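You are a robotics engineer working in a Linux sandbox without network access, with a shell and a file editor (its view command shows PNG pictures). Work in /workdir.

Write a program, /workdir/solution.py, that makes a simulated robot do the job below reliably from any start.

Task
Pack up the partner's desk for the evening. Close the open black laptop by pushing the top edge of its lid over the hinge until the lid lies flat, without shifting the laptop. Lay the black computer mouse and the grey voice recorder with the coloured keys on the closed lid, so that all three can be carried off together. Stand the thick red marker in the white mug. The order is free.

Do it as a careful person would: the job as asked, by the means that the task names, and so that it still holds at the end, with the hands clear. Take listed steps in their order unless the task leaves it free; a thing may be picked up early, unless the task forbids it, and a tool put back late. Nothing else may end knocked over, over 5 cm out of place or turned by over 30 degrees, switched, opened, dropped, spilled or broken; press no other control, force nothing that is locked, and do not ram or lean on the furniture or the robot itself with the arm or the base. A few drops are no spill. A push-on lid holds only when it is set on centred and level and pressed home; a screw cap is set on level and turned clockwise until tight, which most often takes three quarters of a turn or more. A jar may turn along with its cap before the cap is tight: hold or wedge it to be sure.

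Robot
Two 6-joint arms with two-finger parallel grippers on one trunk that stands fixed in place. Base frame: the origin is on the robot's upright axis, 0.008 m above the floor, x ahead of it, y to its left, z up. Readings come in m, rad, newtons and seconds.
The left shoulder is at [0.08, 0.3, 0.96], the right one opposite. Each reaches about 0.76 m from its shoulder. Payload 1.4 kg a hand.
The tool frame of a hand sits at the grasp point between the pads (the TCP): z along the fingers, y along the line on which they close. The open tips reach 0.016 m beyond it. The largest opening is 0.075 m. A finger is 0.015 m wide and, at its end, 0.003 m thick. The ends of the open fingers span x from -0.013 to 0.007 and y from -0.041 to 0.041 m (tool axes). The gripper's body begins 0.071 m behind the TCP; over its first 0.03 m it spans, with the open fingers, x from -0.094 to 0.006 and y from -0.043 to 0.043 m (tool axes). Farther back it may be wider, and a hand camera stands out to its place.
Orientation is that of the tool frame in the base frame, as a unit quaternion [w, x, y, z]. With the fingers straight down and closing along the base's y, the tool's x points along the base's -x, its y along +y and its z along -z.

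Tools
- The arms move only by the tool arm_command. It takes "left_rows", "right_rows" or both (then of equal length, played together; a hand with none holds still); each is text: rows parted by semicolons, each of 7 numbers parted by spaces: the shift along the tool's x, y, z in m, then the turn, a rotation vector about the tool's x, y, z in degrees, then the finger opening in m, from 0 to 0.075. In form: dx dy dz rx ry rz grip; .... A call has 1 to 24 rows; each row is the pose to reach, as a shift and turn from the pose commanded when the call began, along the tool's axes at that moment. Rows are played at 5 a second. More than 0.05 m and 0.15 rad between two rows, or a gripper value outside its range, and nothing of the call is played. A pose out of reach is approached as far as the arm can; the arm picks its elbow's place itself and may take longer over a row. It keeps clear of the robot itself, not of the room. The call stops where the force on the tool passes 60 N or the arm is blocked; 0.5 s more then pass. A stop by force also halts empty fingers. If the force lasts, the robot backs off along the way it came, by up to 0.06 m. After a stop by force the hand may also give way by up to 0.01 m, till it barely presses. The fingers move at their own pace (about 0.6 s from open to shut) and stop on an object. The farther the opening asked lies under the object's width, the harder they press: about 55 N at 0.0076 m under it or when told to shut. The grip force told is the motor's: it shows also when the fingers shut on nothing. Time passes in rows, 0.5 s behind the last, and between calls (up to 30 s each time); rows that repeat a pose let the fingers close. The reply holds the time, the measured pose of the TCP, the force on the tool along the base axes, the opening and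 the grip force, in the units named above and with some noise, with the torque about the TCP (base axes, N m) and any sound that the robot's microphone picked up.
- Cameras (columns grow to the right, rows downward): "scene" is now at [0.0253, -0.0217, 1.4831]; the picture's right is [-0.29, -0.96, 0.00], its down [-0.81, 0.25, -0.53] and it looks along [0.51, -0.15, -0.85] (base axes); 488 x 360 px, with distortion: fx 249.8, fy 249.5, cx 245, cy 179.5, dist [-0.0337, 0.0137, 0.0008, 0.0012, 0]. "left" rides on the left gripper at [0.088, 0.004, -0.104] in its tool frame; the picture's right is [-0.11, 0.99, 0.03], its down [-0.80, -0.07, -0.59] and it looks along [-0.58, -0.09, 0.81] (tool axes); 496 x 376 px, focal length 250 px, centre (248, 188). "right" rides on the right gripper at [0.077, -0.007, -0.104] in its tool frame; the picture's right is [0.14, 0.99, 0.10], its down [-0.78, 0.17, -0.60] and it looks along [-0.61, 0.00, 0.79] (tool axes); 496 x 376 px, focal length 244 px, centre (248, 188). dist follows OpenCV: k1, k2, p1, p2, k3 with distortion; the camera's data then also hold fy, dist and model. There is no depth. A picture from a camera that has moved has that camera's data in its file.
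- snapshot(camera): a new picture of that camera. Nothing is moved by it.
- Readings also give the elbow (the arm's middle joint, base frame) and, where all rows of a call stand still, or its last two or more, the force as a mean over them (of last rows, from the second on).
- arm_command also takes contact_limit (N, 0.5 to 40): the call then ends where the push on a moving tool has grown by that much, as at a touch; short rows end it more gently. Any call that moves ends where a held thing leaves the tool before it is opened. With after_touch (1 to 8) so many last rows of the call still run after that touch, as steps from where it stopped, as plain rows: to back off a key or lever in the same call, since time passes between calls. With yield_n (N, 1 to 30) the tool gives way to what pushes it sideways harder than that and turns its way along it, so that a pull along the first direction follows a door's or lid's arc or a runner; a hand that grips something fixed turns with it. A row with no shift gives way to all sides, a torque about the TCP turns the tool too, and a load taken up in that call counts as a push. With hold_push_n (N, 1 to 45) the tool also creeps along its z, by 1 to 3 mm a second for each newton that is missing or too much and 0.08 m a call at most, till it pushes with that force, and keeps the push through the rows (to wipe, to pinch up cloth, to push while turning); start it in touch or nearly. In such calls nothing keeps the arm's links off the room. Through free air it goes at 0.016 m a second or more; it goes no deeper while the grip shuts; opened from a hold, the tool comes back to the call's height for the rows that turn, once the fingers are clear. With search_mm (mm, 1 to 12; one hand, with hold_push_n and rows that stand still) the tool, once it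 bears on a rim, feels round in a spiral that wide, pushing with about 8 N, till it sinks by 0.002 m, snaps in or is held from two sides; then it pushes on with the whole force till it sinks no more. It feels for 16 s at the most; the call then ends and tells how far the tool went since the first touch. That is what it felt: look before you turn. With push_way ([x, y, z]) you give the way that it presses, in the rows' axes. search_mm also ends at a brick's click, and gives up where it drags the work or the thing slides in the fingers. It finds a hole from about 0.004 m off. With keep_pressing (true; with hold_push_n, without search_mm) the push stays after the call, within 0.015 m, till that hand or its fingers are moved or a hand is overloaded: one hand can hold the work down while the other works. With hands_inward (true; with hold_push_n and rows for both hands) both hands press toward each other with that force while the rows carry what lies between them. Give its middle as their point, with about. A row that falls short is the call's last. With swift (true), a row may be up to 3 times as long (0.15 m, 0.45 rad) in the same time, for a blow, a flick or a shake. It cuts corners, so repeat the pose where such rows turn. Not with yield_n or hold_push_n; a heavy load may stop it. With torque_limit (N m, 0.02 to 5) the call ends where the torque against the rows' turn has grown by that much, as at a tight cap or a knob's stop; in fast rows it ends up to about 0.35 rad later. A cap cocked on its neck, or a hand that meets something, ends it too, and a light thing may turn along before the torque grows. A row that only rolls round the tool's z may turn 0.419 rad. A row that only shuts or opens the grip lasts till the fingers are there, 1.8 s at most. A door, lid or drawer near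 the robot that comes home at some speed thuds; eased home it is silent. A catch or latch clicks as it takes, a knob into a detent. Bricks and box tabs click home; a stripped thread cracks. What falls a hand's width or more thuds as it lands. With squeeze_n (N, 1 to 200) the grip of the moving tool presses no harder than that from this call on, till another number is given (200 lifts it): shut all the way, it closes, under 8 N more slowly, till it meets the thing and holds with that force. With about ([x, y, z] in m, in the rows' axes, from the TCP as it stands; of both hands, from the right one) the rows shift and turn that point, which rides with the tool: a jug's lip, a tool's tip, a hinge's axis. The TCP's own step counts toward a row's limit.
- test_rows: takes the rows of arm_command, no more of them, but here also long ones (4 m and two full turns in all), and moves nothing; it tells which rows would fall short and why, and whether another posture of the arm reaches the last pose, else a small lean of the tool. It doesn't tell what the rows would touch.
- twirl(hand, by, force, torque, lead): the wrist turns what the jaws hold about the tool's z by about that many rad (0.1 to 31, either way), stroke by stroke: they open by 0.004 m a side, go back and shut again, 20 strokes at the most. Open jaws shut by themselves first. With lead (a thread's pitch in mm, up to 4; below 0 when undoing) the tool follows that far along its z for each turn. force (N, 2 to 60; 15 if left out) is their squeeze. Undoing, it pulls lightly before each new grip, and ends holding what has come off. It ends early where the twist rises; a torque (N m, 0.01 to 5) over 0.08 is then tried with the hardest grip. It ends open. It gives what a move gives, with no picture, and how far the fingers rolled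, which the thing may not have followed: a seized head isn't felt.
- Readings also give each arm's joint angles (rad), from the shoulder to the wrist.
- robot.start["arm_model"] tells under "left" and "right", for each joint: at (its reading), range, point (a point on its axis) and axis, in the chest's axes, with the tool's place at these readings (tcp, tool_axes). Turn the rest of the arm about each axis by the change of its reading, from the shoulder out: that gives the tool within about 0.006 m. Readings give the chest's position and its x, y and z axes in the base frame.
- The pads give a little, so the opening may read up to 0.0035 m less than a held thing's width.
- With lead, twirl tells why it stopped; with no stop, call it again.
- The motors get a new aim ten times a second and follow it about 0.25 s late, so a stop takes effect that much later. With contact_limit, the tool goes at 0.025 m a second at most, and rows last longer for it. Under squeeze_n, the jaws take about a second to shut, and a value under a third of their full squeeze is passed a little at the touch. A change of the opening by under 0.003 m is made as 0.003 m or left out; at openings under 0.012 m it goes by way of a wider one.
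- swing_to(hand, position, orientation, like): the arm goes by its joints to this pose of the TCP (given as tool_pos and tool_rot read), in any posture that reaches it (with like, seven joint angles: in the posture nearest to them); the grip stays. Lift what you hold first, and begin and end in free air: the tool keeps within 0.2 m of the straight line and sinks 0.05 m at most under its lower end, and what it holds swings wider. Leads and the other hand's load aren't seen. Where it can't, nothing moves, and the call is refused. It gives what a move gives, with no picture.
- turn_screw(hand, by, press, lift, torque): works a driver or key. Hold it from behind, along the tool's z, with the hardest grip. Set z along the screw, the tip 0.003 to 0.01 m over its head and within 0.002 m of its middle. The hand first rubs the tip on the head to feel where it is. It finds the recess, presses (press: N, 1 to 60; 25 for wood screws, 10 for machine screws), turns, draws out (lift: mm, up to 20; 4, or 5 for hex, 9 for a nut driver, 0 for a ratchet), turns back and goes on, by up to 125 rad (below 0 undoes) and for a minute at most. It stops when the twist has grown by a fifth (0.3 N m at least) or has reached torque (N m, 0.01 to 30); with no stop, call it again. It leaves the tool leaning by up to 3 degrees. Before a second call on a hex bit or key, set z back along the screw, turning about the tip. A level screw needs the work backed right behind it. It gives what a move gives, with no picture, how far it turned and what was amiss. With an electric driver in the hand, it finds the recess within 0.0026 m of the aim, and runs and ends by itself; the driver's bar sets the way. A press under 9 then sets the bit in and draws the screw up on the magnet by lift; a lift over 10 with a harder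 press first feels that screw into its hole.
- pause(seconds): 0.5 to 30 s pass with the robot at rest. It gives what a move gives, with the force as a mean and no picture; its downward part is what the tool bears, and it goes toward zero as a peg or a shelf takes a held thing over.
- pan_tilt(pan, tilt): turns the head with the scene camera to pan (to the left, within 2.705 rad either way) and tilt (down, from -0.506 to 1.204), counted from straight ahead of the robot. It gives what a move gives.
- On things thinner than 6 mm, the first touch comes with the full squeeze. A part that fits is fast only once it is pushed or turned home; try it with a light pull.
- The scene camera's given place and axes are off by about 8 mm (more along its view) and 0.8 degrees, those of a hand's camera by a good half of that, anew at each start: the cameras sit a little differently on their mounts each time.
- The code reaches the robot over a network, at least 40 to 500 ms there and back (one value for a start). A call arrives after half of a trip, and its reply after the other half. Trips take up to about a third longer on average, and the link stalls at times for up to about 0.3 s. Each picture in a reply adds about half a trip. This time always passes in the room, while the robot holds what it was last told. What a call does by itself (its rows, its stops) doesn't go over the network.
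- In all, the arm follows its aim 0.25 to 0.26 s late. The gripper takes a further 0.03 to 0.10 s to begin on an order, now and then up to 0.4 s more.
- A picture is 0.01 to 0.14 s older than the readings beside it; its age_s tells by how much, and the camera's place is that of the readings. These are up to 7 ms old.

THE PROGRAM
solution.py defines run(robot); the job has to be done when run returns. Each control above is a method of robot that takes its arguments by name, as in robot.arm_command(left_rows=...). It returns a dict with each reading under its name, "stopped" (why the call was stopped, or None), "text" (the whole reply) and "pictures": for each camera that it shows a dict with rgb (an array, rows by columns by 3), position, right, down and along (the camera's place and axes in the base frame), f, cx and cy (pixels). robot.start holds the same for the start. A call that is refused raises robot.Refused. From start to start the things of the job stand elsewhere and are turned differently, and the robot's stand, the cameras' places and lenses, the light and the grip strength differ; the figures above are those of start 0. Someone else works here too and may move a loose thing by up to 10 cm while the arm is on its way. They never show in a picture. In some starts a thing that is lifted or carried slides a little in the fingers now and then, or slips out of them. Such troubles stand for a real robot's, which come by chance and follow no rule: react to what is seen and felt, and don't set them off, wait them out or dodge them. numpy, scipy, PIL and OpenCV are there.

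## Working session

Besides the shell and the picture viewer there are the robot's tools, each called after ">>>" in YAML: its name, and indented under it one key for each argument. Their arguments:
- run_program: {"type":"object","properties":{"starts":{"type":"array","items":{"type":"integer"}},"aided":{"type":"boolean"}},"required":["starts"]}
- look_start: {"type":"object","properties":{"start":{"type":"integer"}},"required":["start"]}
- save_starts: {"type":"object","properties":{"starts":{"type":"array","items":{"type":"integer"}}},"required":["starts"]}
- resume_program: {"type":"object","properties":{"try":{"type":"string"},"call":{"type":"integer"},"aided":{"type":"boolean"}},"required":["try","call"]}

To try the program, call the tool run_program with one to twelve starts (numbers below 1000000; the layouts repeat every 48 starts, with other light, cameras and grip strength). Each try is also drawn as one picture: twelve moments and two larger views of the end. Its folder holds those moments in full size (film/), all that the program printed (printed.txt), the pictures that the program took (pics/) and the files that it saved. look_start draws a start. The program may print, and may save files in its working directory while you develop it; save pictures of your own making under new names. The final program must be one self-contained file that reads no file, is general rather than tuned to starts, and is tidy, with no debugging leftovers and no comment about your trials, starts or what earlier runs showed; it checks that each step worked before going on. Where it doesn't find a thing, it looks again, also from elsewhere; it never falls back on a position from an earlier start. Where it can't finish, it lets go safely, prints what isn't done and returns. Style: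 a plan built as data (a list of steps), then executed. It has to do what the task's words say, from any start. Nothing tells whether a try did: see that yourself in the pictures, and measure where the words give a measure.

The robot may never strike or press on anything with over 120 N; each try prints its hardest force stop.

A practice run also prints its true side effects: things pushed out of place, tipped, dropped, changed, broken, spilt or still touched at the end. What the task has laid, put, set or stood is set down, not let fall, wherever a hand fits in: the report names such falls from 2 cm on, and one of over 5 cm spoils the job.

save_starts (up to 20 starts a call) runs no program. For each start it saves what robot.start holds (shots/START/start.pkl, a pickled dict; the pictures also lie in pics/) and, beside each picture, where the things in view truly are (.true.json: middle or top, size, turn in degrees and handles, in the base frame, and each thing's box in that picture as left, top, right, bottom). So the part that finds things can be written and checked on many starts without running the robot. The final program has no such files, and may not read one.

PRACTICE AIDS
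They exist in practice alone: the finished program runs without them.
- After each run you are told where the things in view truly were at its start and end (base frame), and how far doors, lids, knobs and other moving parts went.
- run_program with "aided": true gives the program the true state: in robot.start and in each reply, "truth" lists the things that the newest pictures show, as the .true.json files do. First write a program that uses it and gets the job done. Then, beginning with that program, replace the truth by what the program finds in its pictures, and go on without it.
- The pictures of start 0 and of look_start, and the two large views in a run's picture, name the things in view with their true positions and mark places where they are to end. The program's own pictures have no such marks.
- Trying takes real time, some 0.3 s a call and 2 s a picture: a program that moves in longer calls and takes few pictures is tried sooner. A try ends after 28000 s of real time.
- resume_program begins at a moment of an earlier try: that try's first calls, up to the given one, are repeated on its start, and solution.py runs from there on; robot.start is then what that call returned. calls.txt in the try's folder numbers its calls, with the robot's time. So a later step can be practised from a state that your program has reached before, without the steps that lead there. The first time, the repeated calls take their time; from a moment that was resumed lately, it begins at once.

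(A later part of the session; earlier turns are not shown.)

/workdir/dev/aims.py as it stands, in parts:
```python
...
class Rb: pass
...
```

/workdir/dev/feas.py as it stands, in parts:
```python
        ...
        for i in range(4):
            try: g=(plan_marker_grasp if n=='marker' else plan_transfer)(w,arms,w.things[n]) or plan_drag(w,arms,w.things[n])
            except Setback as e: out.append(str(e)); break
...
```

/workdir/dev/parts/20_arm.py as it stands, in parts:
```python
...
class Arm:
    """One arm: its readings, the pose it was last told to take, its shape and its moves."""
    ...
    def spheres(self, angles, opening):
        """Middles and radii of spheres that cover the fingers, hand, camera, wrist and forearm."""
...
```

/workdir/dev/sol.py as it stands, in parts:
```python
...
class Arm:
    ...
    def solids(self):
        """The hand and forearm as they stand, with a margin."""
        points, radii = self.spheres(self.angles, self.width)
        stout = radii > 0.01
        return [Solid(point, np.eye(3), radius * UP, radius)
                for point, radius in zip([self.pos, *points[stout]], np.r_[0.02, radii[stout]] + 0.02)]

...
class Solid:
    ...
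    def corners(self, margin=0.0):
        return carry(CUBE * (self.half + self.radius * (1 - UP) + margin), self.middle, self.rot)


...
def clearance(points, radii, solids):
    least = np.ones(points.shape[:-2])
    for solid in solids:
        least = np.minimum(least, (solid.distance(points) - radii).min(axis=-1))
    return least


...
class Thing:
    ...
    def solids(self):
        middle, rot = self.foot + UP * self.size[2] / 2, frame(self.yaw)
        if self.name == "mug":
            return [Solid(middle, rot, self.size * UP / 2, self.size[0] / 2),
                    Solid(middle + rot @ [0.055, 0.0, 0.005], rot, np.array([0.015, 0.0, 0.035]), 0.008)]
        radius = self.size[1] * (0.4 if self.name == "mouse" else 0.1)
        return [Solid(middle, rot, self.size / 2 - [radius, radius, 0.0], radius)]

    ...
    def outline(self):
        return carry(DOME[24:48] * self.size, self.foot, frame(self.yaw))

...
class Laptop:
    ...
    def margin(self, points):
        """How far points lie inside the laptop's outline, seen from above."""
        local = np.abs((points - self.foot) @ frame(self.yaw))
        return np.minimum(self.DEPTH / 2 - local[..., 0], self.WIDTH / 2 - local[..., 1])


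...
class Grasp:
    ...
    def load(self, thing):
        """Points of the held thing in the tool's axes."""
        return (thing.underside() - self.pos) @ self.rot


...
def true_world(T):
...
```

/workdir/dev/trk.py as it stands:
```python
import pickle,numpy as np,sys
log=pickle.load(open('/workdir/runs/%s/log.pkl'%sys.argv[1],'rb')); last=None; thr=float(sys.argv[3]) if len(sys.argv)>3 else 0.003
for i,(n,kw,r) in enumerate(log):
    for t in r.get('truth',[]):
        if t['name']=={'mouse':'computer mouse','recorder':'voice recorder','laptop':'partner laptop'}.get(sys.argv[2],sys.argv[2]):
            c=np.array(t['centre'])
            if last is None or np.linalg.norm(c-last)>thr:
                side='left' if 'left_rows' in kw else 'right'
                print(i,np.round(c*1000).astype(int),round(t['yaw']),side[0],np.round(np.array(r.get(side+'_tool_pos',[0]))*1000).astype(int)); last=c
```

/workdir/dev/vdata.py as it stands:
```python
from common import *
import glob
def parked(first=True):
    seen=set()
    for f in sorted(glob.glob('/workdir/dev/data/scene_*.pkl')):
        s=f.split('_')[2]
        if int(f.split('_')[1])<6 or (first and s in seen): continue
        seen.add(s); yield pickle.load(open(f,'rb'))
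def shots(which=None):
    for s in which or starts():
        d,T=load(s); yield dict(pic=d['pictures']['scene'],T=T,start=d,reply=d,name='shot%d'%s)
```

```bash
cd /workdir/dev && sed -i 's/plan_drag(w,arms,w.things\[n\])/plan_drag(w,arms,w.things[n],True)/' feas.py && python3 feas.py 2>&1 | cut -c1-150 | awk 'NR%6==0' | head
```

```text
5 1s 136/136 76/76 0.6 rec l t38 l0 | -0.4 1.4 32.0 [-155.   41.] 31.0 1.0 mou DRAG 0.5 mou r t38 l0 | 6.4 mar l t-30 l12
11 1s 63/63 49/49 0.5 rec r t38 l0 | 1.1 mou l t45 l0 | 0.6 mar l t0 l0
17 1s 111/111 163/132 0.4 rec r t30 l0 | 1.5 mou l t45 l-6 | 1.1 mar l t-30 l0
23 1s 74/74 3/3 0.2 rec l t7 l0 | 3.4 mou l t8 l12 | 0.9 mar l t-30 l0
29 1s 109/109 74/20 0.5 rec r t30 l0 | 4.3 mou r t45 l-12 | 0.6 mar l t0 l0
35 1s 109/109 55/55 0.5 rec l t30 l0 | 4.2 mou l t7 l-6 RELAY 0.2 mou r t15 l0 | 0.6 mar l t0 l0
```

>>> run_program:
  starts: [17,21,22,23,24,25,27,30,31,32]
  aided: true

```text
start 17: the program ran to its end; ended at 345 s after 294 calls; force stops 0; side effects: none; picture: runs/038_start17/film.png
truly, at the start (base frame, m): partner laptop lid middle [0.553, -0.282, 0.888], turned to 101.5 degrees (shut 0.0, open 105.0); computer mouse middle [0.601, 0.059, 0.768], turned 117.0 degrees; partner laptop middle [0.553, -0.136, 0.756], turned -180.0 degrees; voice recorder middle [0.453, 0.106, 0.76], turned -178.0 degrees; marker middle [0.529, 0.347, 0.758], turned 177.0 degrees; mug middle [0.594, 0.241, 0.796], turned 69.0 degrees; voice recorder play key middle [0.451, 0.154, 0.772], slid to -0.0 (shut 0.0, open 0.002); voice recorder stop key middle [0.452, 0.132, 0.772], slid to -0.0 (shut 0.0, open 0.002); voice recorder record key middle [0.453, 0.11, 0.772], slid to -0.0 (shut 0.0,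 open 0.002); partner laptop power key middle [0.404, -0.234, 0.763], slid to -0.0 (shut 0.0, open 0.002); partner laptop print key middle [0.403, -0.18, 0.763], slid to -0.0 (shut 0.0, open 0.002); mobile phone middle [0.562, -0.784, 0.753], turned -87.0 degrees
truly, at the end (base frame, m): partner laptop lid middle [0.553, -0.135, 0.77], turned to -0.0 degrees (shut 0.0, open 105.0); computer mouse middle [0.48, -0.087, 0.792], turned 93.0 degrees; partner laptop middle [0.553, -0.136, 0.756], turned -180.0 degrees; voice recorder middle [0.599, -0.137, 0.784], turned 149.0 degrees; marker middle [0.582, 0.223, 0.825], turned 29.0 degrees; mug middle [0.594, 0.241, 0.796], turned 69.0 degrees
truly, parts that move: partner laptop lid turns from 0 (shut) to 105 (open) degrees: 101.5 at the start, 0 to 101.5 on the way, -0 at the end; voice recorder play key slides from 0 (shut) to 2 (open) mm: -0 at the start, -0 to -0 on the way, -0 at the end; voice recorder stop key slides from 0 (shut) to 2 (open) mm: -0 at the start, -0 to -0 on the way, -0 at the end; voice recorder record key slides from 0 (shut) to 2 (open) mm: -0 at the start, -0 to -0 on the way, -0 at the end; partner laptop power key slides from 0 (shut) to 2 (open) mm: -0 at the start, -0 to -0 on the way, -0 at the end; partner laptop print key slides from 0 (shut) to 2 (open) mm: -0 at the start, -0 to -0 on the way, -0 at the end
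The desk is packed up.

start 21: the program ran to its end; ended at 351 s after 293 calls; force stops 0; side effects: none; picture: runs/038_start21/film.png
truly, at the start (base frame, m): partner laptop lid middle [0.693, -0.198, 0.883], turned to 105.0 degrees (shut 0.0, open 105.0); computer mouse middle [0.633, 0.208, 0.765], turned -70.0 degrees; partner laptop middle [0.576, -0.099, 0.753], turned -130.0 degrees; voice recorder middle [0.478, 0.187, 0.757], turned -105.0 degrees; marker middle [0.492, 0.392, 0.755], turned -179.0 degrees; mug middle [0.631, 0.365, 0.793], turned 101.0 degrees; voice recorder play key middle [0.432, 0.2, 0.77], slid to -0.0 (shut 0.0, open 0.002); voice recorder stop key middle [0.453, 0.194, 0.77], slid to -0.0 (shut 0.0, open 0.002); partner laptop print key middle [0.513, -0.241, 0.76], slid to -0.0 (shut 0.0, open 0.002); voice recorder record key middle [0.474, 0.188, 0.77], slid to -0.0 (shut 0.0, open 0.002); partner laptop power key middle [0.553, -0.275, 0.76], slid to -0.0 (shut 0.0, open 0.002)
truly, at the end (base frame, m): partner laptop lid middle [0.575, -0.098, 0.767], turned to -0.0 degrees (shut 0.0, open 105.0); computer mouse middle [0.496, -0.166, 0.79], turned -127.0 degrees; partner laptop middle [0.576, -0.099, 0.753], turned -130.0 degrees; voice recorder middle [0.591, -0.082, 0.781], turned -129.0 degrees; marker middle [0.635, 0.346, 0.822], turned 155.0 degrees; mug middle [0.632, 0.366, 0.793], turned 101.0 degrees
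truly, parts that move: partner laptop lid turns from 0 (shut) to 105 (open) degrees: 105 at the start, -0 to 105 on the way, -0 at the end; voice recorder play key slides from 0 (shut) to 2 (open) mm: -0 at the start, -0 to -0 on the way, -0 at the end; voice recorder stop key slides from 0 (shut) to 2 (open) mm: -0 at the start, -0 to -0 on the way, -0 at the end; partner laptop print key slides from 0 (shut) to 2 (open) mm: -0 at the start, -0 to -0 on the way, -0 at the end; voice recorder record key slides from 0 (shut) to 2 (open) mm: -0 at the start, -0 to -0 on the way, -0 at the end; partner laptop power key slides from 0 (shut) to 2 (open) mm: -0 at the start, -0 to -0 on the way, -0 at the end
Setback: the mouse is no longer where it was seen
The desk is packed up.

start 22: the program ran to its end; ended at 421 s after 279 calls; force stops 0; side effects: none; picture: runs/038_start22/film.png
truly, at the start (base frame, m): partner laptop lid middle [0.592, -0.199, 0.889], turned to 105.0 degrees (shut 0.0, open 105.0); computer mouse middle [0.568, 0.236, 0.769], turned -119.0 degrees; partner laptop middle [0.549, -0.052, 0.758], turned -164.0 degrees; voice recorder middle [0.426, 0.17, 0.762], turned -117.0 degrees; marker middle [0.413, 0.447, 0.76], turned -63.0 degrees; mug middle [0.521, 0.376, 0.798], turned 98.0 degrees; voice recorder play key middle [0.383, 0.192, 0.775], slid to -0.0 (shut 0.0, open 0.002); voice recorder stop key middle [0.403, 0.182, 0.775], slid to -0.0 (shut 0.0, open 0.002); voice recorder record key middle [0.422, 0.172, 0.775], slid to -0.0 (shut 0.0, open 0.002); partner laptop print key middle [0.418, -0.136, 0.765], slid to -0.0 (shut 0.0, open 0.002); summons sheet middle [0.753, 0.531, 0.751], its own corners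 [[0.589, 0.61, 0.752], [0.624, 0.403, 0.752], [0.917, 0.452, 0.752], [0.882, 0.659, 0.751]], 100% lying open
truly, at the end (base frame, m): partner laptop lid middle [0.549, -0.052, 0.772], turned to -0.0 degrees (shut 0.0, open 105.0); computer mouse middle [0.476, -0.068, 0.793], turned 124.0 degrees; partner laptop middle [0.549, -0.052, 0.758], turned -164.0 degrees; voice recorder middle [0.603, -0.051, 0.786], turned -131.0 degrees; marker middle [0.516, 0.352, 0.827], turned -120.0 degrees; mug middle [0.525, 0.377, 0.798], turned 99.0 degrees
truly, parts that move: partner laptop lid turns from 0 (shut) to 105 (open) degrees: 105 at the start, -0 to 105 on the way, -0 at the end; voice recorder play key slides from 0 (shut) to 2 (open) mm: -0 at the start, -0 to -0 on the way, -0 at the end; voice recorder stop key slides from 0 (shut) to 2 (open) mm: -0 at the start, -0 to -0 on the way, -0 at the end; voice recorder record key slides from 0 (shut) to 2 (open) mm: -0 at the start, -0 to -0 on the way, -0 at the end; partner laptop print key slides from 0 (shut) to 2 (open) mm: -0 at the start, -0 to -0 on the way, -0 at the end
Setback: the mouse is no longer where it was seen
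The desk is packed up.

start 23: the program ran to its end; ended at 471 s after 264 calls; force stops 0; side effects: none; picture: runs/038_start23/film.png
truly, at the start (base frame, m): partner laptop lid middle [0.497, -0.208, 0.878], turned to 105.0 degrees (shut 0.0, open 105.0); computer mouse middle [0.561, 0.157, 0.759], turned -143.0 degrees; partner laptop middle [0.485, -0.055, 0.748], turned -176.0 degrees; voice recorder middle [0.34, 0.161, 0.751], turned -152.0 degrees; marker middle [0.398, 0.388, 0.749], turned 151.0 degrees; mug middle [0.517, 0.279, 0.788], turned -1.0 degrees; voice recorder play key middle [0.317, 0.203, 0.764], slid to -0.0 (shut 0.0, open 0.002); voice recorder stop key middle [0.328, 0.184, 0.764], slid to -0.0 (shut 0.0, open 0.002); partner laptop power key middle [0.344, -0.164, 0.755], slid to -0.0 (shut 0.0, open 0.002); voice recorder record key middle [0.338, 0.164, 0.764], slid to -0.0 (shut 0.0, open 0.002); partner laptop print key middle [0.34, -0.11, 0.755], slid to -0.0 (shut 0.0, open 0.002); summons sheet middle [0.709, 0.517, 0.741], its own corners [[0.546, 0.599, 0.741], [0.577, 0.391, 0.741], [0.871, 0.435, 0.741], [0.84, 0.643, 0.741]], 100% lying open; costs sheet middle [0.774, -0.132, 0.741], its own corners [[0.815, -0.051, 0.741], [0.711, -0.067, 0.741], [0.733, -0.213, 0.741], [0.837, -0.198, 0.741]], 100% lying open; court diary middle [0.807, 0.213, 0.78], turned -73.0 degrees
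truly, at the end (base frame, m): partner laptop lid middle [0.485, -0.054, 0.762], turned to -0.0 degrees (shut 0.0, open 105.0); computer mouse middle [0.513, -0.009, 0.783], turned -88.0 degrees; partner laptop middle [0.485, -0.055, 0.748], turned -176.0 degrees; voice recorder middle [0.389, -0.068, 0.776], turned -178.0 degrees; marker middle [0.498, 0.291, 0.81], turned 140.0 degrees; mug middle [0.522, 0.282, 0.788], turned -1.0 degrees; voice recorder record key middle [0.389, -0.064, 0.789], slid to -0.0 (shut 0.0, open 0.002)
truly, parts that move: partner laptop lid turns from 0 (shut) to 105 (open) degrees: 105 at the start, -0 to 105 on the way, -0 at the end; voice recorder play key slides from 0 (shut) to 2 (open) mm: -0 at the start, -0 to -0 on the way, -0 at the end; voice recorder stop key slides from 0 (shut) to 2 (open) mm: -0 at the start, -0 to -0 on the way, -0 at the end; partner laptop power key slides from 0 (shut) to 2 (open) mm: -0 at the start, -0 to -0 on the way, -0 at the end; voice recorder record key slides from 0 (shut) to 2 (open) mm: -0 at the start, -0 to -0 on the way, -0 at the end; partner laptop print key slides from 0 (shut) to 2 (open) mm: -0 at the start, -0 to -0 on the way, -0 at the end
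Setback: the mouse is no longer where it was seen
The desk is packed up.

start 24: the program ran to its end; ended at 335 s after 249 calls; force stops 0; side effects: none; picture: runs/038_start24/film.png
truly, at the start (base frame, m): partner laptop lid middle [0.476, -0.257, 0.882], turned to 105.0 degrees (shut 0.0, open 105.0); computer mouse middle [0.59, 0.108, 0.764], turned -90.0 degrees; partner laptop middle [0.478, -0.104, 0.752], turned 179.0 degrees; voice recorder middle [0.428, 0.086, 0.756], turned -110.0 degrees; marker middle [0.424, 0.326, 0.754], turned -60.0 degrees; mug middle [0.563, 0.239, 0.792], turned -150.0 degrees; voice recorder play key middle [0.382, 0.102, 0.768], slid to -0.0 (shut 0.0, open 0.002); voice recorder stop key middle [0.403, 0.095, 0.768], slid to -0.0 (shut 0.0, open 0.002); voice recorder record key middle [0.424, 0.088, 0.768], slid to -0.0 (shut 0.0, open 0.002); partner laptop power key middle [0.327, -0.198, 0.759], slid to -0.0 (shut 0.0, open 0.002); partner laptop print key middle [0.328, -0.145, 0.759], slid to -0.0 (shut 0.0, open 0.002); summons sheet middle [0.768, 0.437, 0.745], its own corners [[0.616, 0.536, 0.745], [0.624, 0.326, 0.745], [0.921, 0.338, 0.745], [0.913, 0.548, 0.745]], 100% lying open
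truly, at the end (base frame, m): partner laptop lid middle [0.478, -0.103, 0.766], turned to -0.0 degrees (shut 0.0, open 105.0); computer mouse middle [0.541, -0.079, 0.789], turned -124.0 degrees; partner laptop middle [0.478, -0.104, 0.752], turned 179.0 degrees; voice recorder middle [0.384, -0.102, 0.78], turned 178.0 degrees; marker middle [0.591, 0.246, 0.815], turned -175.0 degrees; mug middle [0.565, 0.239, 0.792], turned -151.0 degrees; voice recorder record key middle [0.384, -0.098, 0.793], slid to -0.0 (shut 0.0, open 0.002); voice recorder stop key middle [0.385, -0.076, 0.793], slid to -0.0 (shut 0.0, open 0.002)
truly, parts that move: partner laptop lid turns from 0 (shut) to 105 (open) degrees: 105 at the start, -0 to 105 on the way, -0 at the end; voice recorder play key slides from 0 (shut) to 2 (open) mm: -0 at the start, -0 to -0 on the way, -0 at the end; voice recorder stop key slides from 0 (shut) to 2 (open) mm: -0 at the start, -0 to -0 on the way, -0 at the end; voice recorder record key slides from 0 (shut) to 2 (open) mm: -0 at the start, -0 to -0 on the way, -0 at the end; partner laptop power key slides from 0 (shut) to 2 (open) mm: -0 at the start, -0 to -0 on the way, -0 at the end; partner laptop print key slides from 0 (shut) to 2 (open) mm: -0 at the start, -0 to -0 on the way, -0 at the end
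Setback: stopped in row 7 (left hand): the held thing left the tool; the commanded pose is now the measured one
The desk is packed up.

start 25: the program ran to its end; ended at 450 s after 348 calls; force stops 0; side effects: none; picture: runs/038_start25/film.png
truly, at the start (base frame, m): partner laptop lid middle [0.337, -0.154, 0.895], turned to 103.9 degrees (shut 0.0, open 105.0); computer mouse middle [0.623, 0.089, 0.774], turned -48.0 degrees; partner laptop middle [0.445, -0.05, 0.764], turned 134.0 degrees; voice recorder middle [0.468, 0.17, 0.767], turned -137.0 degrees; marker middle [0.61, 0.321, 0.765], turned 76.0 degrees; mug middle [0.676, 0.211, 0.804], turned 118.0 degrees; voice recorder play key middle [0.435, 0.206, 0.78], slid to -0.0 (shut 0.0, open 0.002); voice recorder stop key middle [0.45, 0.189, 0.78], slid to -0.0 (shut 0.0, open 0.002); voice recorder record key middle [0.465, 0.173, 0.78], slid to -0.0 (shut 0.0, open 0.002); costs sheet middle [0.601, -0.293, 0.757], its own corners [[0.686, -0.263, 0.757], [0.601, -0.202, 0.757], [0.515, -0.323, 0.757], [0.601, -0.383, 0.757]], 100% lying open; partner laptop print key middle [0.311, 0.028, 0.771], slid to -0.0 (shut 0.0, open 0.002); partner laptop power key middle [0.272, -0.009, 0.771], slid to -0.0 (shut 0.0, open 0.002)
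truly, at the end (base frame, m): partner laptop lid middle [0.446, -0.049, 0.778], turned to -0.0 degrees (shut 0.0, open 105.0); computer mouse middle [0.521, -0.092, 0.799], turned -132.0 degrees; partner laptop middle [0.445, -0.05, 0.764], turned 134.0 degrees; voice recorder middle [0.417, -0.015, 0.792], turned -44.0 degrees; marker middle [0.691, 0.178, 0.83], turned 71.0 degrees; mug middle [0.676, 0.211, 0.804], turned 118.0 degrees; mobile phone middle [-0.036, -0.544, 0.761], turned -128.0 degrees
truly, parts that move: partner laptop lid turns from 0 (shut) to 105 (open) degrees: 103.9 at the start, -0 to 103.9 on the way, -0 at the end; voice recorder play key slides from 0 (shut) to 2 (open) mm: -0 at the start, -0 to -0 on the way, -0 at the end; voice recorder stop key slides from 0 (shut) to 2 (open) mm: -0 at the start, -0 to -0 on the way, -0 at the end; voice recorder record key slides from 0 (shut) to 2 (open) mm: -0 at the start, -0 to -0 on the way, -0 at the end; partner laptop print key slides from 0 (shut) to 2 (open) mm: -0 at the start, -0 to -0 on the way, -0 at the end; partner laptop power key slides from 0 (shut) to 2 (open) mm: -0 at the start, -0 to -0 on the way, -0 at the end
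Setback: the mouse is no longer where it was seen
The desk is packed up.

start 27: the program ran to its end; ended at 406 s after 285 calls; force stops 0; side effects: none; picture: runs/038_start27/film.png
truly, at the start (base frame, m): partner laptop lid middle [0.513, -0.303, 0.895], turned to 105.0 degrees (shut 0.0, open 105.0); computer mouse middle [0.601, 0.122, 0.776], turned 116.0 degrees; partner laptop middle [0.531, -0.151, 0.765], turned 173.0 degrees; voice recorder middle [0.441, 0.105, 0.769], turned -90.0 degrees; marker middle [0.466, 0.352, 0.767], turned -122.0 degrees; mug middle [0.561, 0.248, 0.805], turned -1.0 degrees; voice recorder play key middle [0.393, 0.105, 0.781], slid to -0.0 (shut 0.0, open 0.002); voice recorder stop key middle [0.415, 0.105, 0.781], slid to -0.0 (shut 0.0, open 0.002); voice recorder record key middle [0.437, 0.105, 0.781], slid to -0.0 (shut 0.0, open 0.002); mobile phone middle [0.506, -0.794, 0.762], turned -87.0 degrees; partner laptop print key middle [0.378, -0.178, 0.772], slid to -0.0 (shut 0.0, open 0.002); summons sheet middle [0.771, 0.469, 0.758], its own corners [[0.612, 0.557, 0.758], [0.635, 0.348, 0.758], [0.93, 0.381, 0.758], [0.907, 0.59, 0.758]], 100% lying open
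truly, at the end (base frame, m): partner laptop lid middle [0.531, -0.15, 0.779], turned to -0.0 degrees (shut 0.0, open 105.0); computer mouse middle [0.467, -0.112, 0.8], turned 83.0 degrees; partner laptop middle [0.531, -0.151, 0.765], turned 173.0 degrees; voice recorder middle [0.581, -0.155, 0.793], turned -21.0 degrees; marker middle [0.56, 0.255, 0.834], turned 101.0 degrees; mug middle [0.566, 0.248, 0.805], turned -2.0 degrees
truly, parts that move: partner laptop lid turns from 0 (shut) to 105 (open) degrees: 105 at the start, -0 to 105 on the way, -0 at the end; voice recorder play key slides from 0 (shut) to 2 (open) mm: -0 at the start, -0 to -0 on the way, -0 at the end; voice recorder stop key slides from 0 (shut) to 2 (open) mm: -0 at the start, -0 to -0 on the way, -0 at the end; voice recorder record key slides from 0 (shut) to 2 (open) mm: -0 at the start, -0 to -0 on the way, -0 at the end; partner laptop print key slides from 0 (shut) to 2 (open) mm: -0 at the start, -0 to -0 on the way, -0 at the end
The desk is packed up.

start 30: the program ran to its end; ended at 348 s after 282 calls; force stops 0; side effects: none; picture: runs/038_start30/film.png
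truly, at the start (base frame, m): partner laptop lid middle [0.611, -0.257, 0.885], turned to 105.0 degrees (shut 0.0, open 105.0); computer mouse middle [0.676, 0.112, 0.766], turned -158.0 degrees; partner laptop middle [0.588, -0.106, 0.755], turned -171.0 degrees; voice recorder middle [0.549, 0.114, 0.758], turned -160.0 degrees; marker middle [0.531, 0.259, 0.756], turned 30.0 degrees; mug middle [0.536, 0.365, 0.795], turned 77.0 degrees; partner laptop power key middle [0.455, -0.224, 0.761], slid to -0.0 (shut 0.0, open 0.002); partner laptop print key middle [0.447, -0.172, 0.761], slid to -0.0 (shut 0.0, open 0.002); voice recorder stop key middle [0.54, 0.139, 0.771], slid to -0.0 (shut 0.0, open 0.002); voice recorder record key middle [0.547, 0.118, 0.771], slid to -0.0 (shut 0.0, open 0.002); summons sheet middle [0.771, 0.486, 0.747], its own corners [[0.605, 0.56, 0.748], [0.646, 0.354, 0.748], [0.937, 0.411, 0.748], [0.897, 0.617, 0.747]], 100% lying open
truly, at the end (base frame, m): partner laptop lid middle [0.587, -0.105, 0.769], turned to -0.0 degrees (shut 0.0, open 105.0); computer mouse middle [0.617, -0.091, 0.79], turned -155.0 degrees; partner laptop middle [0.588, -0.106, 0.755], turned -171.0 degrees; voice recorder middle [0.518, -0.121, 0.783], turned -144.0 degrees; marker middle [0.528, 0.346, 0.823], turned 30.0 degrees; mug middle [0.539, 0.363, 0.795], turned 79.0 degrees
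truly, parts that move: partner laptop lid turns from 0 (shut) to 105 (open) degrees: 105 at the start, -0 to 105 on the way, -0 at the end; partner laptop power key slides from 0 (shut) to 2 (open) mm: -0 at the start, -0 to -0 on the way, -0 at the end; partner laptop print key slides from 0 (shut) to 2 (open) mm: -0 at the start, -0 to -0 on the way, -0 at the end; voice recorder stop key slides from 0 (shut) to 2 (open) mm: -0 at the start, -0 to -0 on the way, -0 at the end; voice recorder record key slides from 0 (shut) to 2 (open) mm: -0 at the start, -0 to -0 on the way, -0 at the end; voice recorder play key slides from 0 (shut) to 2 (open) mm: -0 at the start, -0 to -0 on the way, -0 at the end
The desk is packed up.

start 31: the program ran to its end; ended at 404 s after 280 calls; force stops 0; side effects: none; picture: runs/038_start31/film.png
truly, at the start (base frame, m): partner laptop lid middle [0.71, -0.181, 0.893], turned to 100.6 degrees (shut 0.0, open 105.0); computer mouse middle [0.618, 0.207, 0.773], turned -44.0 degrees; partner laptop middle [0.707, -0.037, 0.761], turned -179.0 degrees; voice recorder middle [0.423, 0.105, 0.764], turned -37.0 degrees; marker middle [0.377, 0.328, 0.762], turned 76.0 degrees; mug middle [0.45, 0.247, 0.801], turned -153.0 degrees; voice recorder record key middle [0.42, 0.102, 0.777], slid to -0.0 (shut 0.0, open 0.002); voice recorder stop key middle [0.407, 0.084, 0.777], slid to -0.0 (shut 0.0, open 0.002); voice recorder play key middle [0.394, 0.067, 0.777], slid to -0.0 (shut 0.0, open 0.002); partner laptop print key middle [0.559, -0.084, 0.768], slid to -0.0 (shut 0.0, open 0.002); summons sheet middle [0.461, 0.604, 0.754], its own corners [[0.284, 0.561, 0.754], [0.441, 0.423, 0.754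], [0.637, 0.646, 0.754], [0.48, 0.784, 0.754]], 100% lying open; court diary middle [0.693, 0.462, 0.793], turned -48.0 degrees; paper stack middle [0.719, 0.479, 0.767], turned -48.0 degrees
truly, at the end (base frame, m): partner laptop lid middle [0.707, -0.036, 0.775], turned to -0.0 degrees (shut 0.0, open 105.0); computer mouse middle [0.653, -0.093, 0.798], turned -90.0 degrees; partner laptop middle [0.707, -0.037, 0.761], turned -179.0 degrees; voice recorder middle [0.633, 0.003, 0.789], turned -87.0 degrees; marker middle [0.471, 0.265, 0.823], turned 73.0 degrees; mug middle [0.452, 0.247, 0.801], turned -152.0 degrees; summons sheet middle [0.461, 0.604, 0.754], its own corners [[0.284, 0.561, 0.754], [0.441, 0.423, 0.754], [0.637, 0.646, 0.754], [0.48, 0.784, 0.754]], 100% lying open
truly, parts that move: partner laptop lid turns from 0 (shut) to 105 (open) degrees: 100.6 at the start, -0 to 100.6 on the way, -0 at the end; voice recorder record key slides from 0 (shut) to 2 (open) mm: -0 at the start, -0 to -0 on the way, -0 at the end; voice recorder stop key slides from 0 (shut) to 2 (open) mm: -0 at the start, -0 to -0 on the way, -0 at the end; voice recorder play key slides from 0 (shut) to 2 (open) mm: -0 at the start, -0 to -0 on the way, -0 at the end; partner laptop print key slides from 0 (shut) to 2 (open) mm: -0 at the start, -0 to -0 on the way, -0 at the end
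The desk is packed up.

start 32: the program ran to its end; ended at 544 s after 359 calls; force stops 0; side effects: none; picture: runs/038_start32/film.png
truly, at the start (base frame, m): partner laptop lid middle [0.592, -0.272, 0.88], turned to 103.9 degrees (shut 0.0, open 105.0); computer mouse middle [0.571, 0.053, 0.761], turned -48.0 degrees; partner laptop middle [0.442, -0.279, 0.75], turned -88.0 degrees; voice recorder middle [0.366, -0.021, 0.753], turned 93.0 degrees; marker middle [0.4, 0.294, 0.751], turned 43.0 degrees; mug middle [0.561, 0.211, 0.79], turned 146.0 degrees; partner laptop print key middle [0.491, -0.426, 0.756], slid to -0.0 (shut 0.0, open 0.002); partner laptop power key middle [0.545, -0.424, 0.756], slid to -0.0 (shut 0.0, open 0.002); voice recorder stop key middle [0.392, -0.02, 0.766], slid to -0.0 (shut 0.0, open 0.002); voice recorder record key middle [0.37, -0.021, 0.766], slid to -0.0 (shut 0.0, open 0.002); voice recorder play key middle [0.414, -0.019, 0.766], slid to -0.0 (shut 0.0, open 0.002); summons sheet middle [0.731, 0.425, 0.742], its own corners [[0.57, 0.51, 0.743], [0.597, 0.302, 0.743], [0.891, 0.339, 0.743], [0.865, 0.548, 0.742]], 100% lying open; costs sheet middle [0.782, -0.226, 0.743], its own corners [[0.825, -0.146, 0.742], [0.721, -0.159, 0.742], [0.74, -0.306, 0.742], [0.844, -0.293, 0.742]], 100% lying open
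truly, at the end (base frame, m): partner laptop lid middle [0.441, -0.279, 0.764], turned to -0.0 degrees (shut 0.0, open 105.0); computer mouse middle [0.471, -0.304, 0.785], turned -161.0 degrees; partner laptop middle [0.442, -0.279, 0.75], turned -88.0 degrees; voice recorder middle [0.436, -0.173, 0.778], turned 97.0 degrees; marker middle [0.584, 0.208, 0.812], turned 56.0 degrees; mug middle [0.562, 0.211, 0.79], turned 146.0 degrees; voice recorder record key middle [0.44, -0.172, 0.79], slid to -0.0 (shut 0.0, open 0.002); voice recorder stop key middle [0.461, -0.17, 0.79], slid to -0.0 (shut 0.0, open 0.002); voice recorder play key middle [0.483, -0.167, 0.79], slid to -0.0 (shut 0.0, open 0.002)
truly, parts that move: partner laptop lid turns from 0 (shut) to 105 (open) degrees: 103.9 at the start, -0 to 104 on the way, -0 at the end; partner laptop print key slides from 0 (shut) to 2 (open) mm: -0 at the start, -0 to -0 on the way, -0 at the end; partner laptop power key slides from 0 (shut) to 2 (open) mm: -0 at the start, -0 to -0 on the way, -0 at the end; voice recorder stop key slides from 0 (shut) to 2 (open) mm: -0 at the start, -0 to -0 on the way, -0 at the end; voice recorder record key slides from 0 (shut) to 2 (open) mm: -0 at the start, -0 to -0 on the way, -0 at the end; voice recorder play key slides from 0 (shut) to 2 (open) mm: -0 at the start, -0 to -0 on the way, -0 at the end
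Setback: the left arm did not get to where it was sent
Setback: stopped in row 8 (right hand): the arm was blocked (hand on something outside); the commanded pose is now the measured one
Setback: the right arm did not get to where it was sent
The desk is packed up.
```

```bash
cd /workdir/dev && cat > endm.py <<'EOF'
from common import *
import glob,sys,sol
from sol import *
for f in sorted(glob.glob('/workdir/runs/%s*/log.pkl'%sys.argv[1])):
    log=pickle.load(open(f,'rb')); T={}
    for n,kw,r in log: T.update({t['name']:t for t in r.get('truth',[])})
    w0=true_world({t['name']:t for t in log[0][2]['truth']}|{}) ; w=true_world(T)
    m,r=w.things['mouse'],w.things['recorder']
    print(f.split('/')[-2][9:],'mou %d rec %d gap %d'%(1000*w.laptop.margin(m.outline()).min(),1000*w.laptop.margin(r.solids()[0].corners()).min(),1000*clearance(m.outline(),0,r.solids())),end=' | ')
EOF
python3 endm.py 038; echo; python3 endm.py 037; echo; R=../runs/038_start32;  grep -v -e snap -e cand -e 'red in' -e sink -e inspect $R/debug.txt | sed -n '/STEP shut/,/STEP lay/p' | grep -v -e 'lid [0-9] ' -e 'lid [12][0-9] '| cut -c1-150 | head -70
```

```text
17 mou 41 rec 47 gap 50 | 21 mou 45 rec 51 gap 66 | 22 mou 50 rec 34 gap 15 | 23 mou 49 rec 45 gap 39 | 24 mou 52 rec 51 gap 77 | 25 mou 44 rec 47 gap 47 | 27 mou 54 rec 45 gap 36 | 30 mou 60 rec 43 gap 35 | 31 mou 34 rec 35 gap 36 | 32 mou 57 rec 39 gap 48 | 
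10 mou 39 rec 39 gap 47 | 11 mou 50 rec 43 gap 68 | 13 mou 59 rec 42 gap 89 | 14 mou 46 rec 51 gap 51 | 17 mou -55 rec 32 gap 157 | 18 mou 35 rec 48 gap 62 | 20 mou 12 rec 50 gap 72 | 21 mou 49 rec 45 gap 65 | 22 mou 57 rec 40 gap 53 | 9 mou 59 rec 48 gap 45 | 
  # STEP shut the laptop
  # plan right 0.8283 [33.12 40.97  0.55]
  # call 39 ['left hand out of reach, approached as far as the arm can: row 13 (row 13: the arm would meet the other arm; short by 0.016 m and 0.035 r
Setback: the left arm did not get to where it was sent
  # survey L(2,1,0|1 a100.8/103.9) rec(2,3,0|-3) mug(-1,0,0|-6) mar(6,3,0|0) mou(0,-2,0|-1)
  # STEP shut the laptop
  # plan right 1.0436 [33.12 44.84  0.55]
  #    held [ 1. -2.  0.] [-0.2  0.1 -7.9]
  # miss 0.0069
  #    held [ 1. -1. -1.] [  1.5   0.3 -12.6]
  #    lid 101 [-0. -0.] [-4.  0. -3.] 0 103.9
  #    lid 101 [-1.  1.] [-4. -0. -6.] 0 103.9
  #    held [ 2.  0. -3.] [  5.1   0.3 -21.3]
  #    lid 101 [-1.  1.] [-8. -0. -9.] 0 103.9
  #    held [ 1.  2. -6.] [  6.8   0.6 -26.1]
  #    lid 100 [-3.  1.] [-11.   0. -11.] 0 103.8
  #    lid 99 [-3.  1.] [-13.   0. -14.] 0 103.8
  #    held [  0.   5. -12.] [  9.4   1.2 -31.2]
  #    lid 98 [-2.  2.] [-10.  -0. -17.] 0 103.6
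  #    lid 98 [-0.  3.] [-10.  -0. -19.] 1 103.6
  #    held [  2.   6. -12.] [ 12.3   1.3 -30.8]
  #    lid 98 [-0.  3.] [-10.  -0. -19.] 2 103.4
  #    lid 97 [-1.  3.] [-11.  -0. -19.] 3 103.4
  #    held [  2.   6. -11.] [ 14.6   1.5 -30.8]
  #    lid 97 [-2.  4.] [-10.  -0. -20.] 4 103.2
  #    harder 27 [-6. -0. -1.] [22.5, -0.6, 11.8] 101.9
  #    harder 31 [-19.  -0.   1.] [23.8, -0.9, 15.9] 98.6
  # call 98 ['stopped in row 8 (right hand): the arm was blocked (hand on something outside); the commanded pose is now the measured one']
Setback: stopped in row 8 (right hand): the arm was blocked (hand on something outside); the commanded pose is now the measured one
  # survey L(2,3,0|1 a91.9/94.2) rec(1,3,0|2) mug(-1,0,0|-6) mar(8,5,0|0) mou(-1,-2,0|1)
  # STEP shut the laptop
  # plan right 1.191 [33.12 43.91  0.55]
  #    held [ 2. -0. -0.] [-0.6  0.1 -6.1]
  # miss 0.0073
  #    lid 92 [-0.  1.] [-2. -0. -2.] 0 94.2
  #    held [ 2.  2. -2.] [  1.7   0.3 -12.3]
  #    lid 92 [-0.  2.] [-2. -0. -5.] 1 94.2
  #    held [ 2.  2. -3.] [  3.8   0.4 -17.8]
  #    lid 92 [0. 3.] [-4. -0. -9.] 0 94.2
  #    held [ 1.  5. -6.] [  5.5   0.5 -21.9]
  #    lid 91 [-1.  3.] [ -6.  -0. -11.] 1 94.1
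  #    lid 90 [-0.  3.] [ -7.   0. -14.] 0 94.0
  #    held [ -0.   8. -13.] [  7.7   1.5 -29.2]
  #    lid 89 [1. 3.] [ -8.   0. -18.] 0 93.9
  #    held [  1.   8. -13.] [  9.7   1.5 -29.2]
  #    lid 88 [2. 4.] [ -7.   0. -18.] 0 93.8
  #    lid 88 [4. 4.] [ -7.   0. -18.] 0 93.6
  #    lid 88 [5. 4.] [ -6.  -0. -20.] 1 93.4
  #    lid 88 [6. 4.] [ -6.  -0. -20.] 2 92.9
  #    held [  2.   8. -12.] [ 11.8   1.7 -29. ]
  #    lid 87 [6. 4.] [ -7.  -0. -19.] 3 92.5
  #    lid 86 [6. 4.] [ -6.   0. -19.] 0 91.6
  #    held [  1.   8. -13.] [ 10.2   1.6 -29.2]
  #    lid 85 [6. 4.] [ -5.   0. -19.] 0 90.2
  #    lid 83 [6. 4.] [ -6.   0. -19.] 0 88.1
  #    lid 82 [5. 5.] [ -5.   0. -19.] 0 86.5
  #    lid 80 [4. 5.] [ -6.   0. -19.] 0 84.6
  #    lid 79 [3. 5.] [ -5.  -0. -19.] 0 82.6
  #    lid 76 [2. 5.] [ -6.   0. -19.] 0 79.5
  #    lid 71 [-0.  6.] [ -7.   1. -18.] 0 74.4
  #    held [ -0.   8. -13.] [  7.8   1.5 -29.3]
  #    lid 63 [-6.  6.] [ -7.   1. -18.] 0 66.6
  #    lid 59 [-10.   6.] [ -6.   1. -20.] 0 62.5
  #    lid 56 [-8.  6.] [ -6.   0. -22.] 0 59.8
  #    lid 55 [-8.  5.] [ -6.  -0. -22.] 1 59.5
  #    lid 55 [-7.  6.] [ -4.  -0. -22.] 2 59.4
  #    held [  1.   8. -13.] [  9.9   1.6 -29.2]
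  #    harder 26 [-30.  -1. -21.] [12.2, 1.1, 15.0] 49.1
  # call 191 ["right hand out of reach, approached as far as the arm can: row 1 (row 1: the arm would meet the robot's body; short by 0.0 m and 0.0 ra
Setback: the right arm did not get to where it was sent
```

```bash
cd /workdir/dev && grep -c 'STEP shut' ../runs/038_*/debug.txt | sed 's/.*start//; s/.debug.txt//' | tr '\n' ' '; echo; grep 'call 39\|call 191' ../runs/038_start32/debug.txt | cut -c70-420; R=../runs/038_start24; grep -v -e snap -e cand -e 'red in' -e sink -e inspect -e '  lid' $R/debug.txt | grep -B5 -A8 'call.*held thing' | cut -c1-140; N=$(grep -o 'call [0-9]*.*held thing' $R/debug.txt | cut -d' ' -f2); python3 trk.py 038_start24 recorder | head -12
```

```text
17:2 21:2 22:2 23:2 24:2 25:2 27:2 30:2 31:2 32:4 
n: row 13 (row 13: the arm would meet the other arm; short by 0.016 m and 0.035 rad)']
can: row 1 (row 1: the arm would meet the robot's body; short by 0.0 m and 0.0 rad)"]
  # STEP lay the mouse on the lid
  # transfer cost 0.6356 pick 0.5288 best pick 0.3385
  # grasp left tilt 38 lean 0 [ 0.5341 -0.0771  0.7675]
  # down 0.0045
  # grip 0.0637 [ 2.7 -2.   5.1]
  # call 166 ['stopped in row 7 (left hand): the held thing left the tool; the commanded pose is now the measured one']
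Setback: stopped in row 7 (left hand): the held thing left the tool; the commanded pose is now the measured one
  # survey L(6,2,-2|0 a0.0/-0.0) rec(5,4,-2|-1) mug(0,2,-2|-160) mar(3,-4,-2|0) mou(2,4,-2|0)
  # STEP lay the mouse on the lid
  # transfer cost 0.6461 pick 0.5288 best pick 0.1904
  # grasp left tilt 38 lean 0 [ 0.5342 -0.0771  0.7675]
  # down 0.0021
  # grip 0.064 [ 2.6 -0.6  2.9]
  # set down 0.0048 0.0631
0 [428  86 756] -110 r [ 378 -409  885]
127 [426  82 756] -109 r [425  84 761]
128 [419  74 785] -109 r [419  76 792]
129 [384 -97 820] 179 r [383 -96 825]
130 [385 -97 809] 178 r [384 -97 814]
131 [385 -98 797] 178 r [384 -98 802]
132 [385 -98 792] 178 r [384 -98 797]
133 [385 -99 787] 178 r [384 -98 792]
134 [ 385 -100  782] 178 r [384 -99 788]
136 [ 385 -103  781] 178 r [ 384 -100  785]
```

```bash
cd /workdir/dev && cat > t32.py <<'EOF'
from aims import *
import re
names='cam mot wri cre f25 f50 f75 knu'.split()
def apart(a,qa,b,qb):
    p,r=a.spheres(qa,0.0); o,s=b.spheres(qb,0.0); d=np.linalg.norm(p[r>0.01,None]-o[s>0.01],axis=-1); i,j=np.unravel_index(d.argmin(),d.shape)
    g=np.linalg.norm(p[:,None]-o,axis=-1)-r[:,None]-s
    return '%d %s-%s gap %d'%(1000*d.min(),names[i],names[j],1000*g.min()),g.min()
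for f in sorted(glob.glob('/workdir/runs/0[23]*/log.pkl')):
    run=f.split('/')[-2]
    if int(run[:3]) not in (26,27,28,29,37,38): continue
    log=pickle.load(open(f,'rb')); r=Rb(); r.start=log[0][2]; A=[Arm(r,s) for s in('left','right')]; best=('',1)
    for i,(n,kw,rep) in enumerate(log):
        if n!='arm_command': continue
        for a in A: a.reply=rep
        x=apart(A[0],A[0].angles,A[1],A[1].angles)
        if x[1]<best[1]: best=x
        if 'other arm' in rep['text']: print(run,i,'REFUSED',x[0],A[0].pos,A[1].pos, len(kw.get('left_rows','').split(';')))
    if best[1]<0.06: print(run,best[0])
EOF
python3 t32.py | head -30
```

```text
026_start0 172 cre-mot gap 47
026_start3 143 cam-mot gap 48
027_start12 182 cre-mot gap 48
027_start2 144 f75-mot gap 41
027_start6 174 cam-cam gap 47
028_start1 175 cam-cam gap 50
028_start7 196 cre-mot gap 58
029_start20 184 cam-mot gap 52
029_start28 193 cre-mot gap 57
029_start29 179 cam-cam gap 53
029_start33 135 cre-mot gap 27
029_start34 157 knu-mot gap 39
029_start35 199 cam-cam gap 58
037_start10 163 cre-mot gap 46
037_start13 173 cam-cam gap 52
037_start17 183 cre-mot gap 59
037_start20 180 cam-mot gap 47
037_start21 152 cre-cam gap 44
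037_start22 176 knu-mot gap 53
038_start17 181 cre-mot gap 57
038_start21 158 cre-cam gap 57
038_start22 176 knu-mot gap 51
038_start24 185 cre-mot gap 56
038_start25 166 f75-mot gap 39
038_start30 184 cam-cam gap 47
038_start32 39 REFUSED 143 knu-f25 gap 63 [ 0.4056 -0.1042  0.8131] [ 0.6507 -0.1296  1.0525] 15
038_start32 135 knu-mot gap 34
```

>>> save_starts:
  starts: [48,49,50,51,52,53,54,55,56,57,58,59,60,61,62,63,64,65,66,67]

```text
shots/48: start.pkl, pics/000_scene.true.json, pics/000_right.true.json, pics/000_left.true.json
shots/49: start.pkl, pics/000_scene.true.json, pics/000_right.true.json, pics/000_left.true.json
shots/50: start.pkl, pics/000_scene.true.json, pics/000_right.true.json, pics/000_left.true.json
shots/51: start.pkl, pics/000_scene.true.json, pics/000_right.true.json, pics/000_left.true.json
shots/52: start.pkl, pics/000_scene.true.json, pics/000_right.true.json, pics/000_left.true.json
shots/53: start.pkl, pics/000_scene.true.json, pics/000_right.true.json, pics/000_left.true.json
shots/54: start.pkl, pics/000_scene.true.json, pics/000_right.true.json, pics/000_left.true.json
shots/55: start.pkl, pics/000_scene.true.json, pics/000_right.true.json, pics/000_left.true.json
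shots/56: start.pkl, pics/000_scene.true.json, pics/000_right.true.json, pics/000_left.true.json
shots/57: start.pkl, pics/000_scene.true.json, pics/000_right.true.json, pics/000_left.true.json
shots/58: start.pkl, pics/000_scene.true.json, pics/000_right.true.json, pics/000_left.true.json
shots/59: start.pkl, pics/000_scene.true.json, pics/000_right.true.json, pics/000_left.true.json
shots/60: start.pkl, pics/000_scene.true.json, pics/000_right.true.json, pics/000_left.true.json
shots/61: start.pkl, pics/000_scene.true.json, pics/000_right.true.json, pics/000_left.true.json
shots/62: start.pkl, pics/000_scene.true.json, pics/000_right.true.json, pics/000_left.true.json
shots/63: start.pkl, pics/000_scene.true.json, pics/000_right.true.json, pics/000_left.true.json
shots/64: start.pkl, pics/000_scene.true.json, pics/000_right.true.json, pics/000_left.true.json
shots/65: start.pkl, pics/000_scene.true.json, pics/000_right.true.json, pics/000_left.true.json
shots/66: start.pkl, pics/000_scene.true.json, pics/000_right.true.json, pics/000_left.true.json
shots/67: start.pkl, pics/000_scene.true.json, pics/000_right.true.json, pics/000_left.true.json
```

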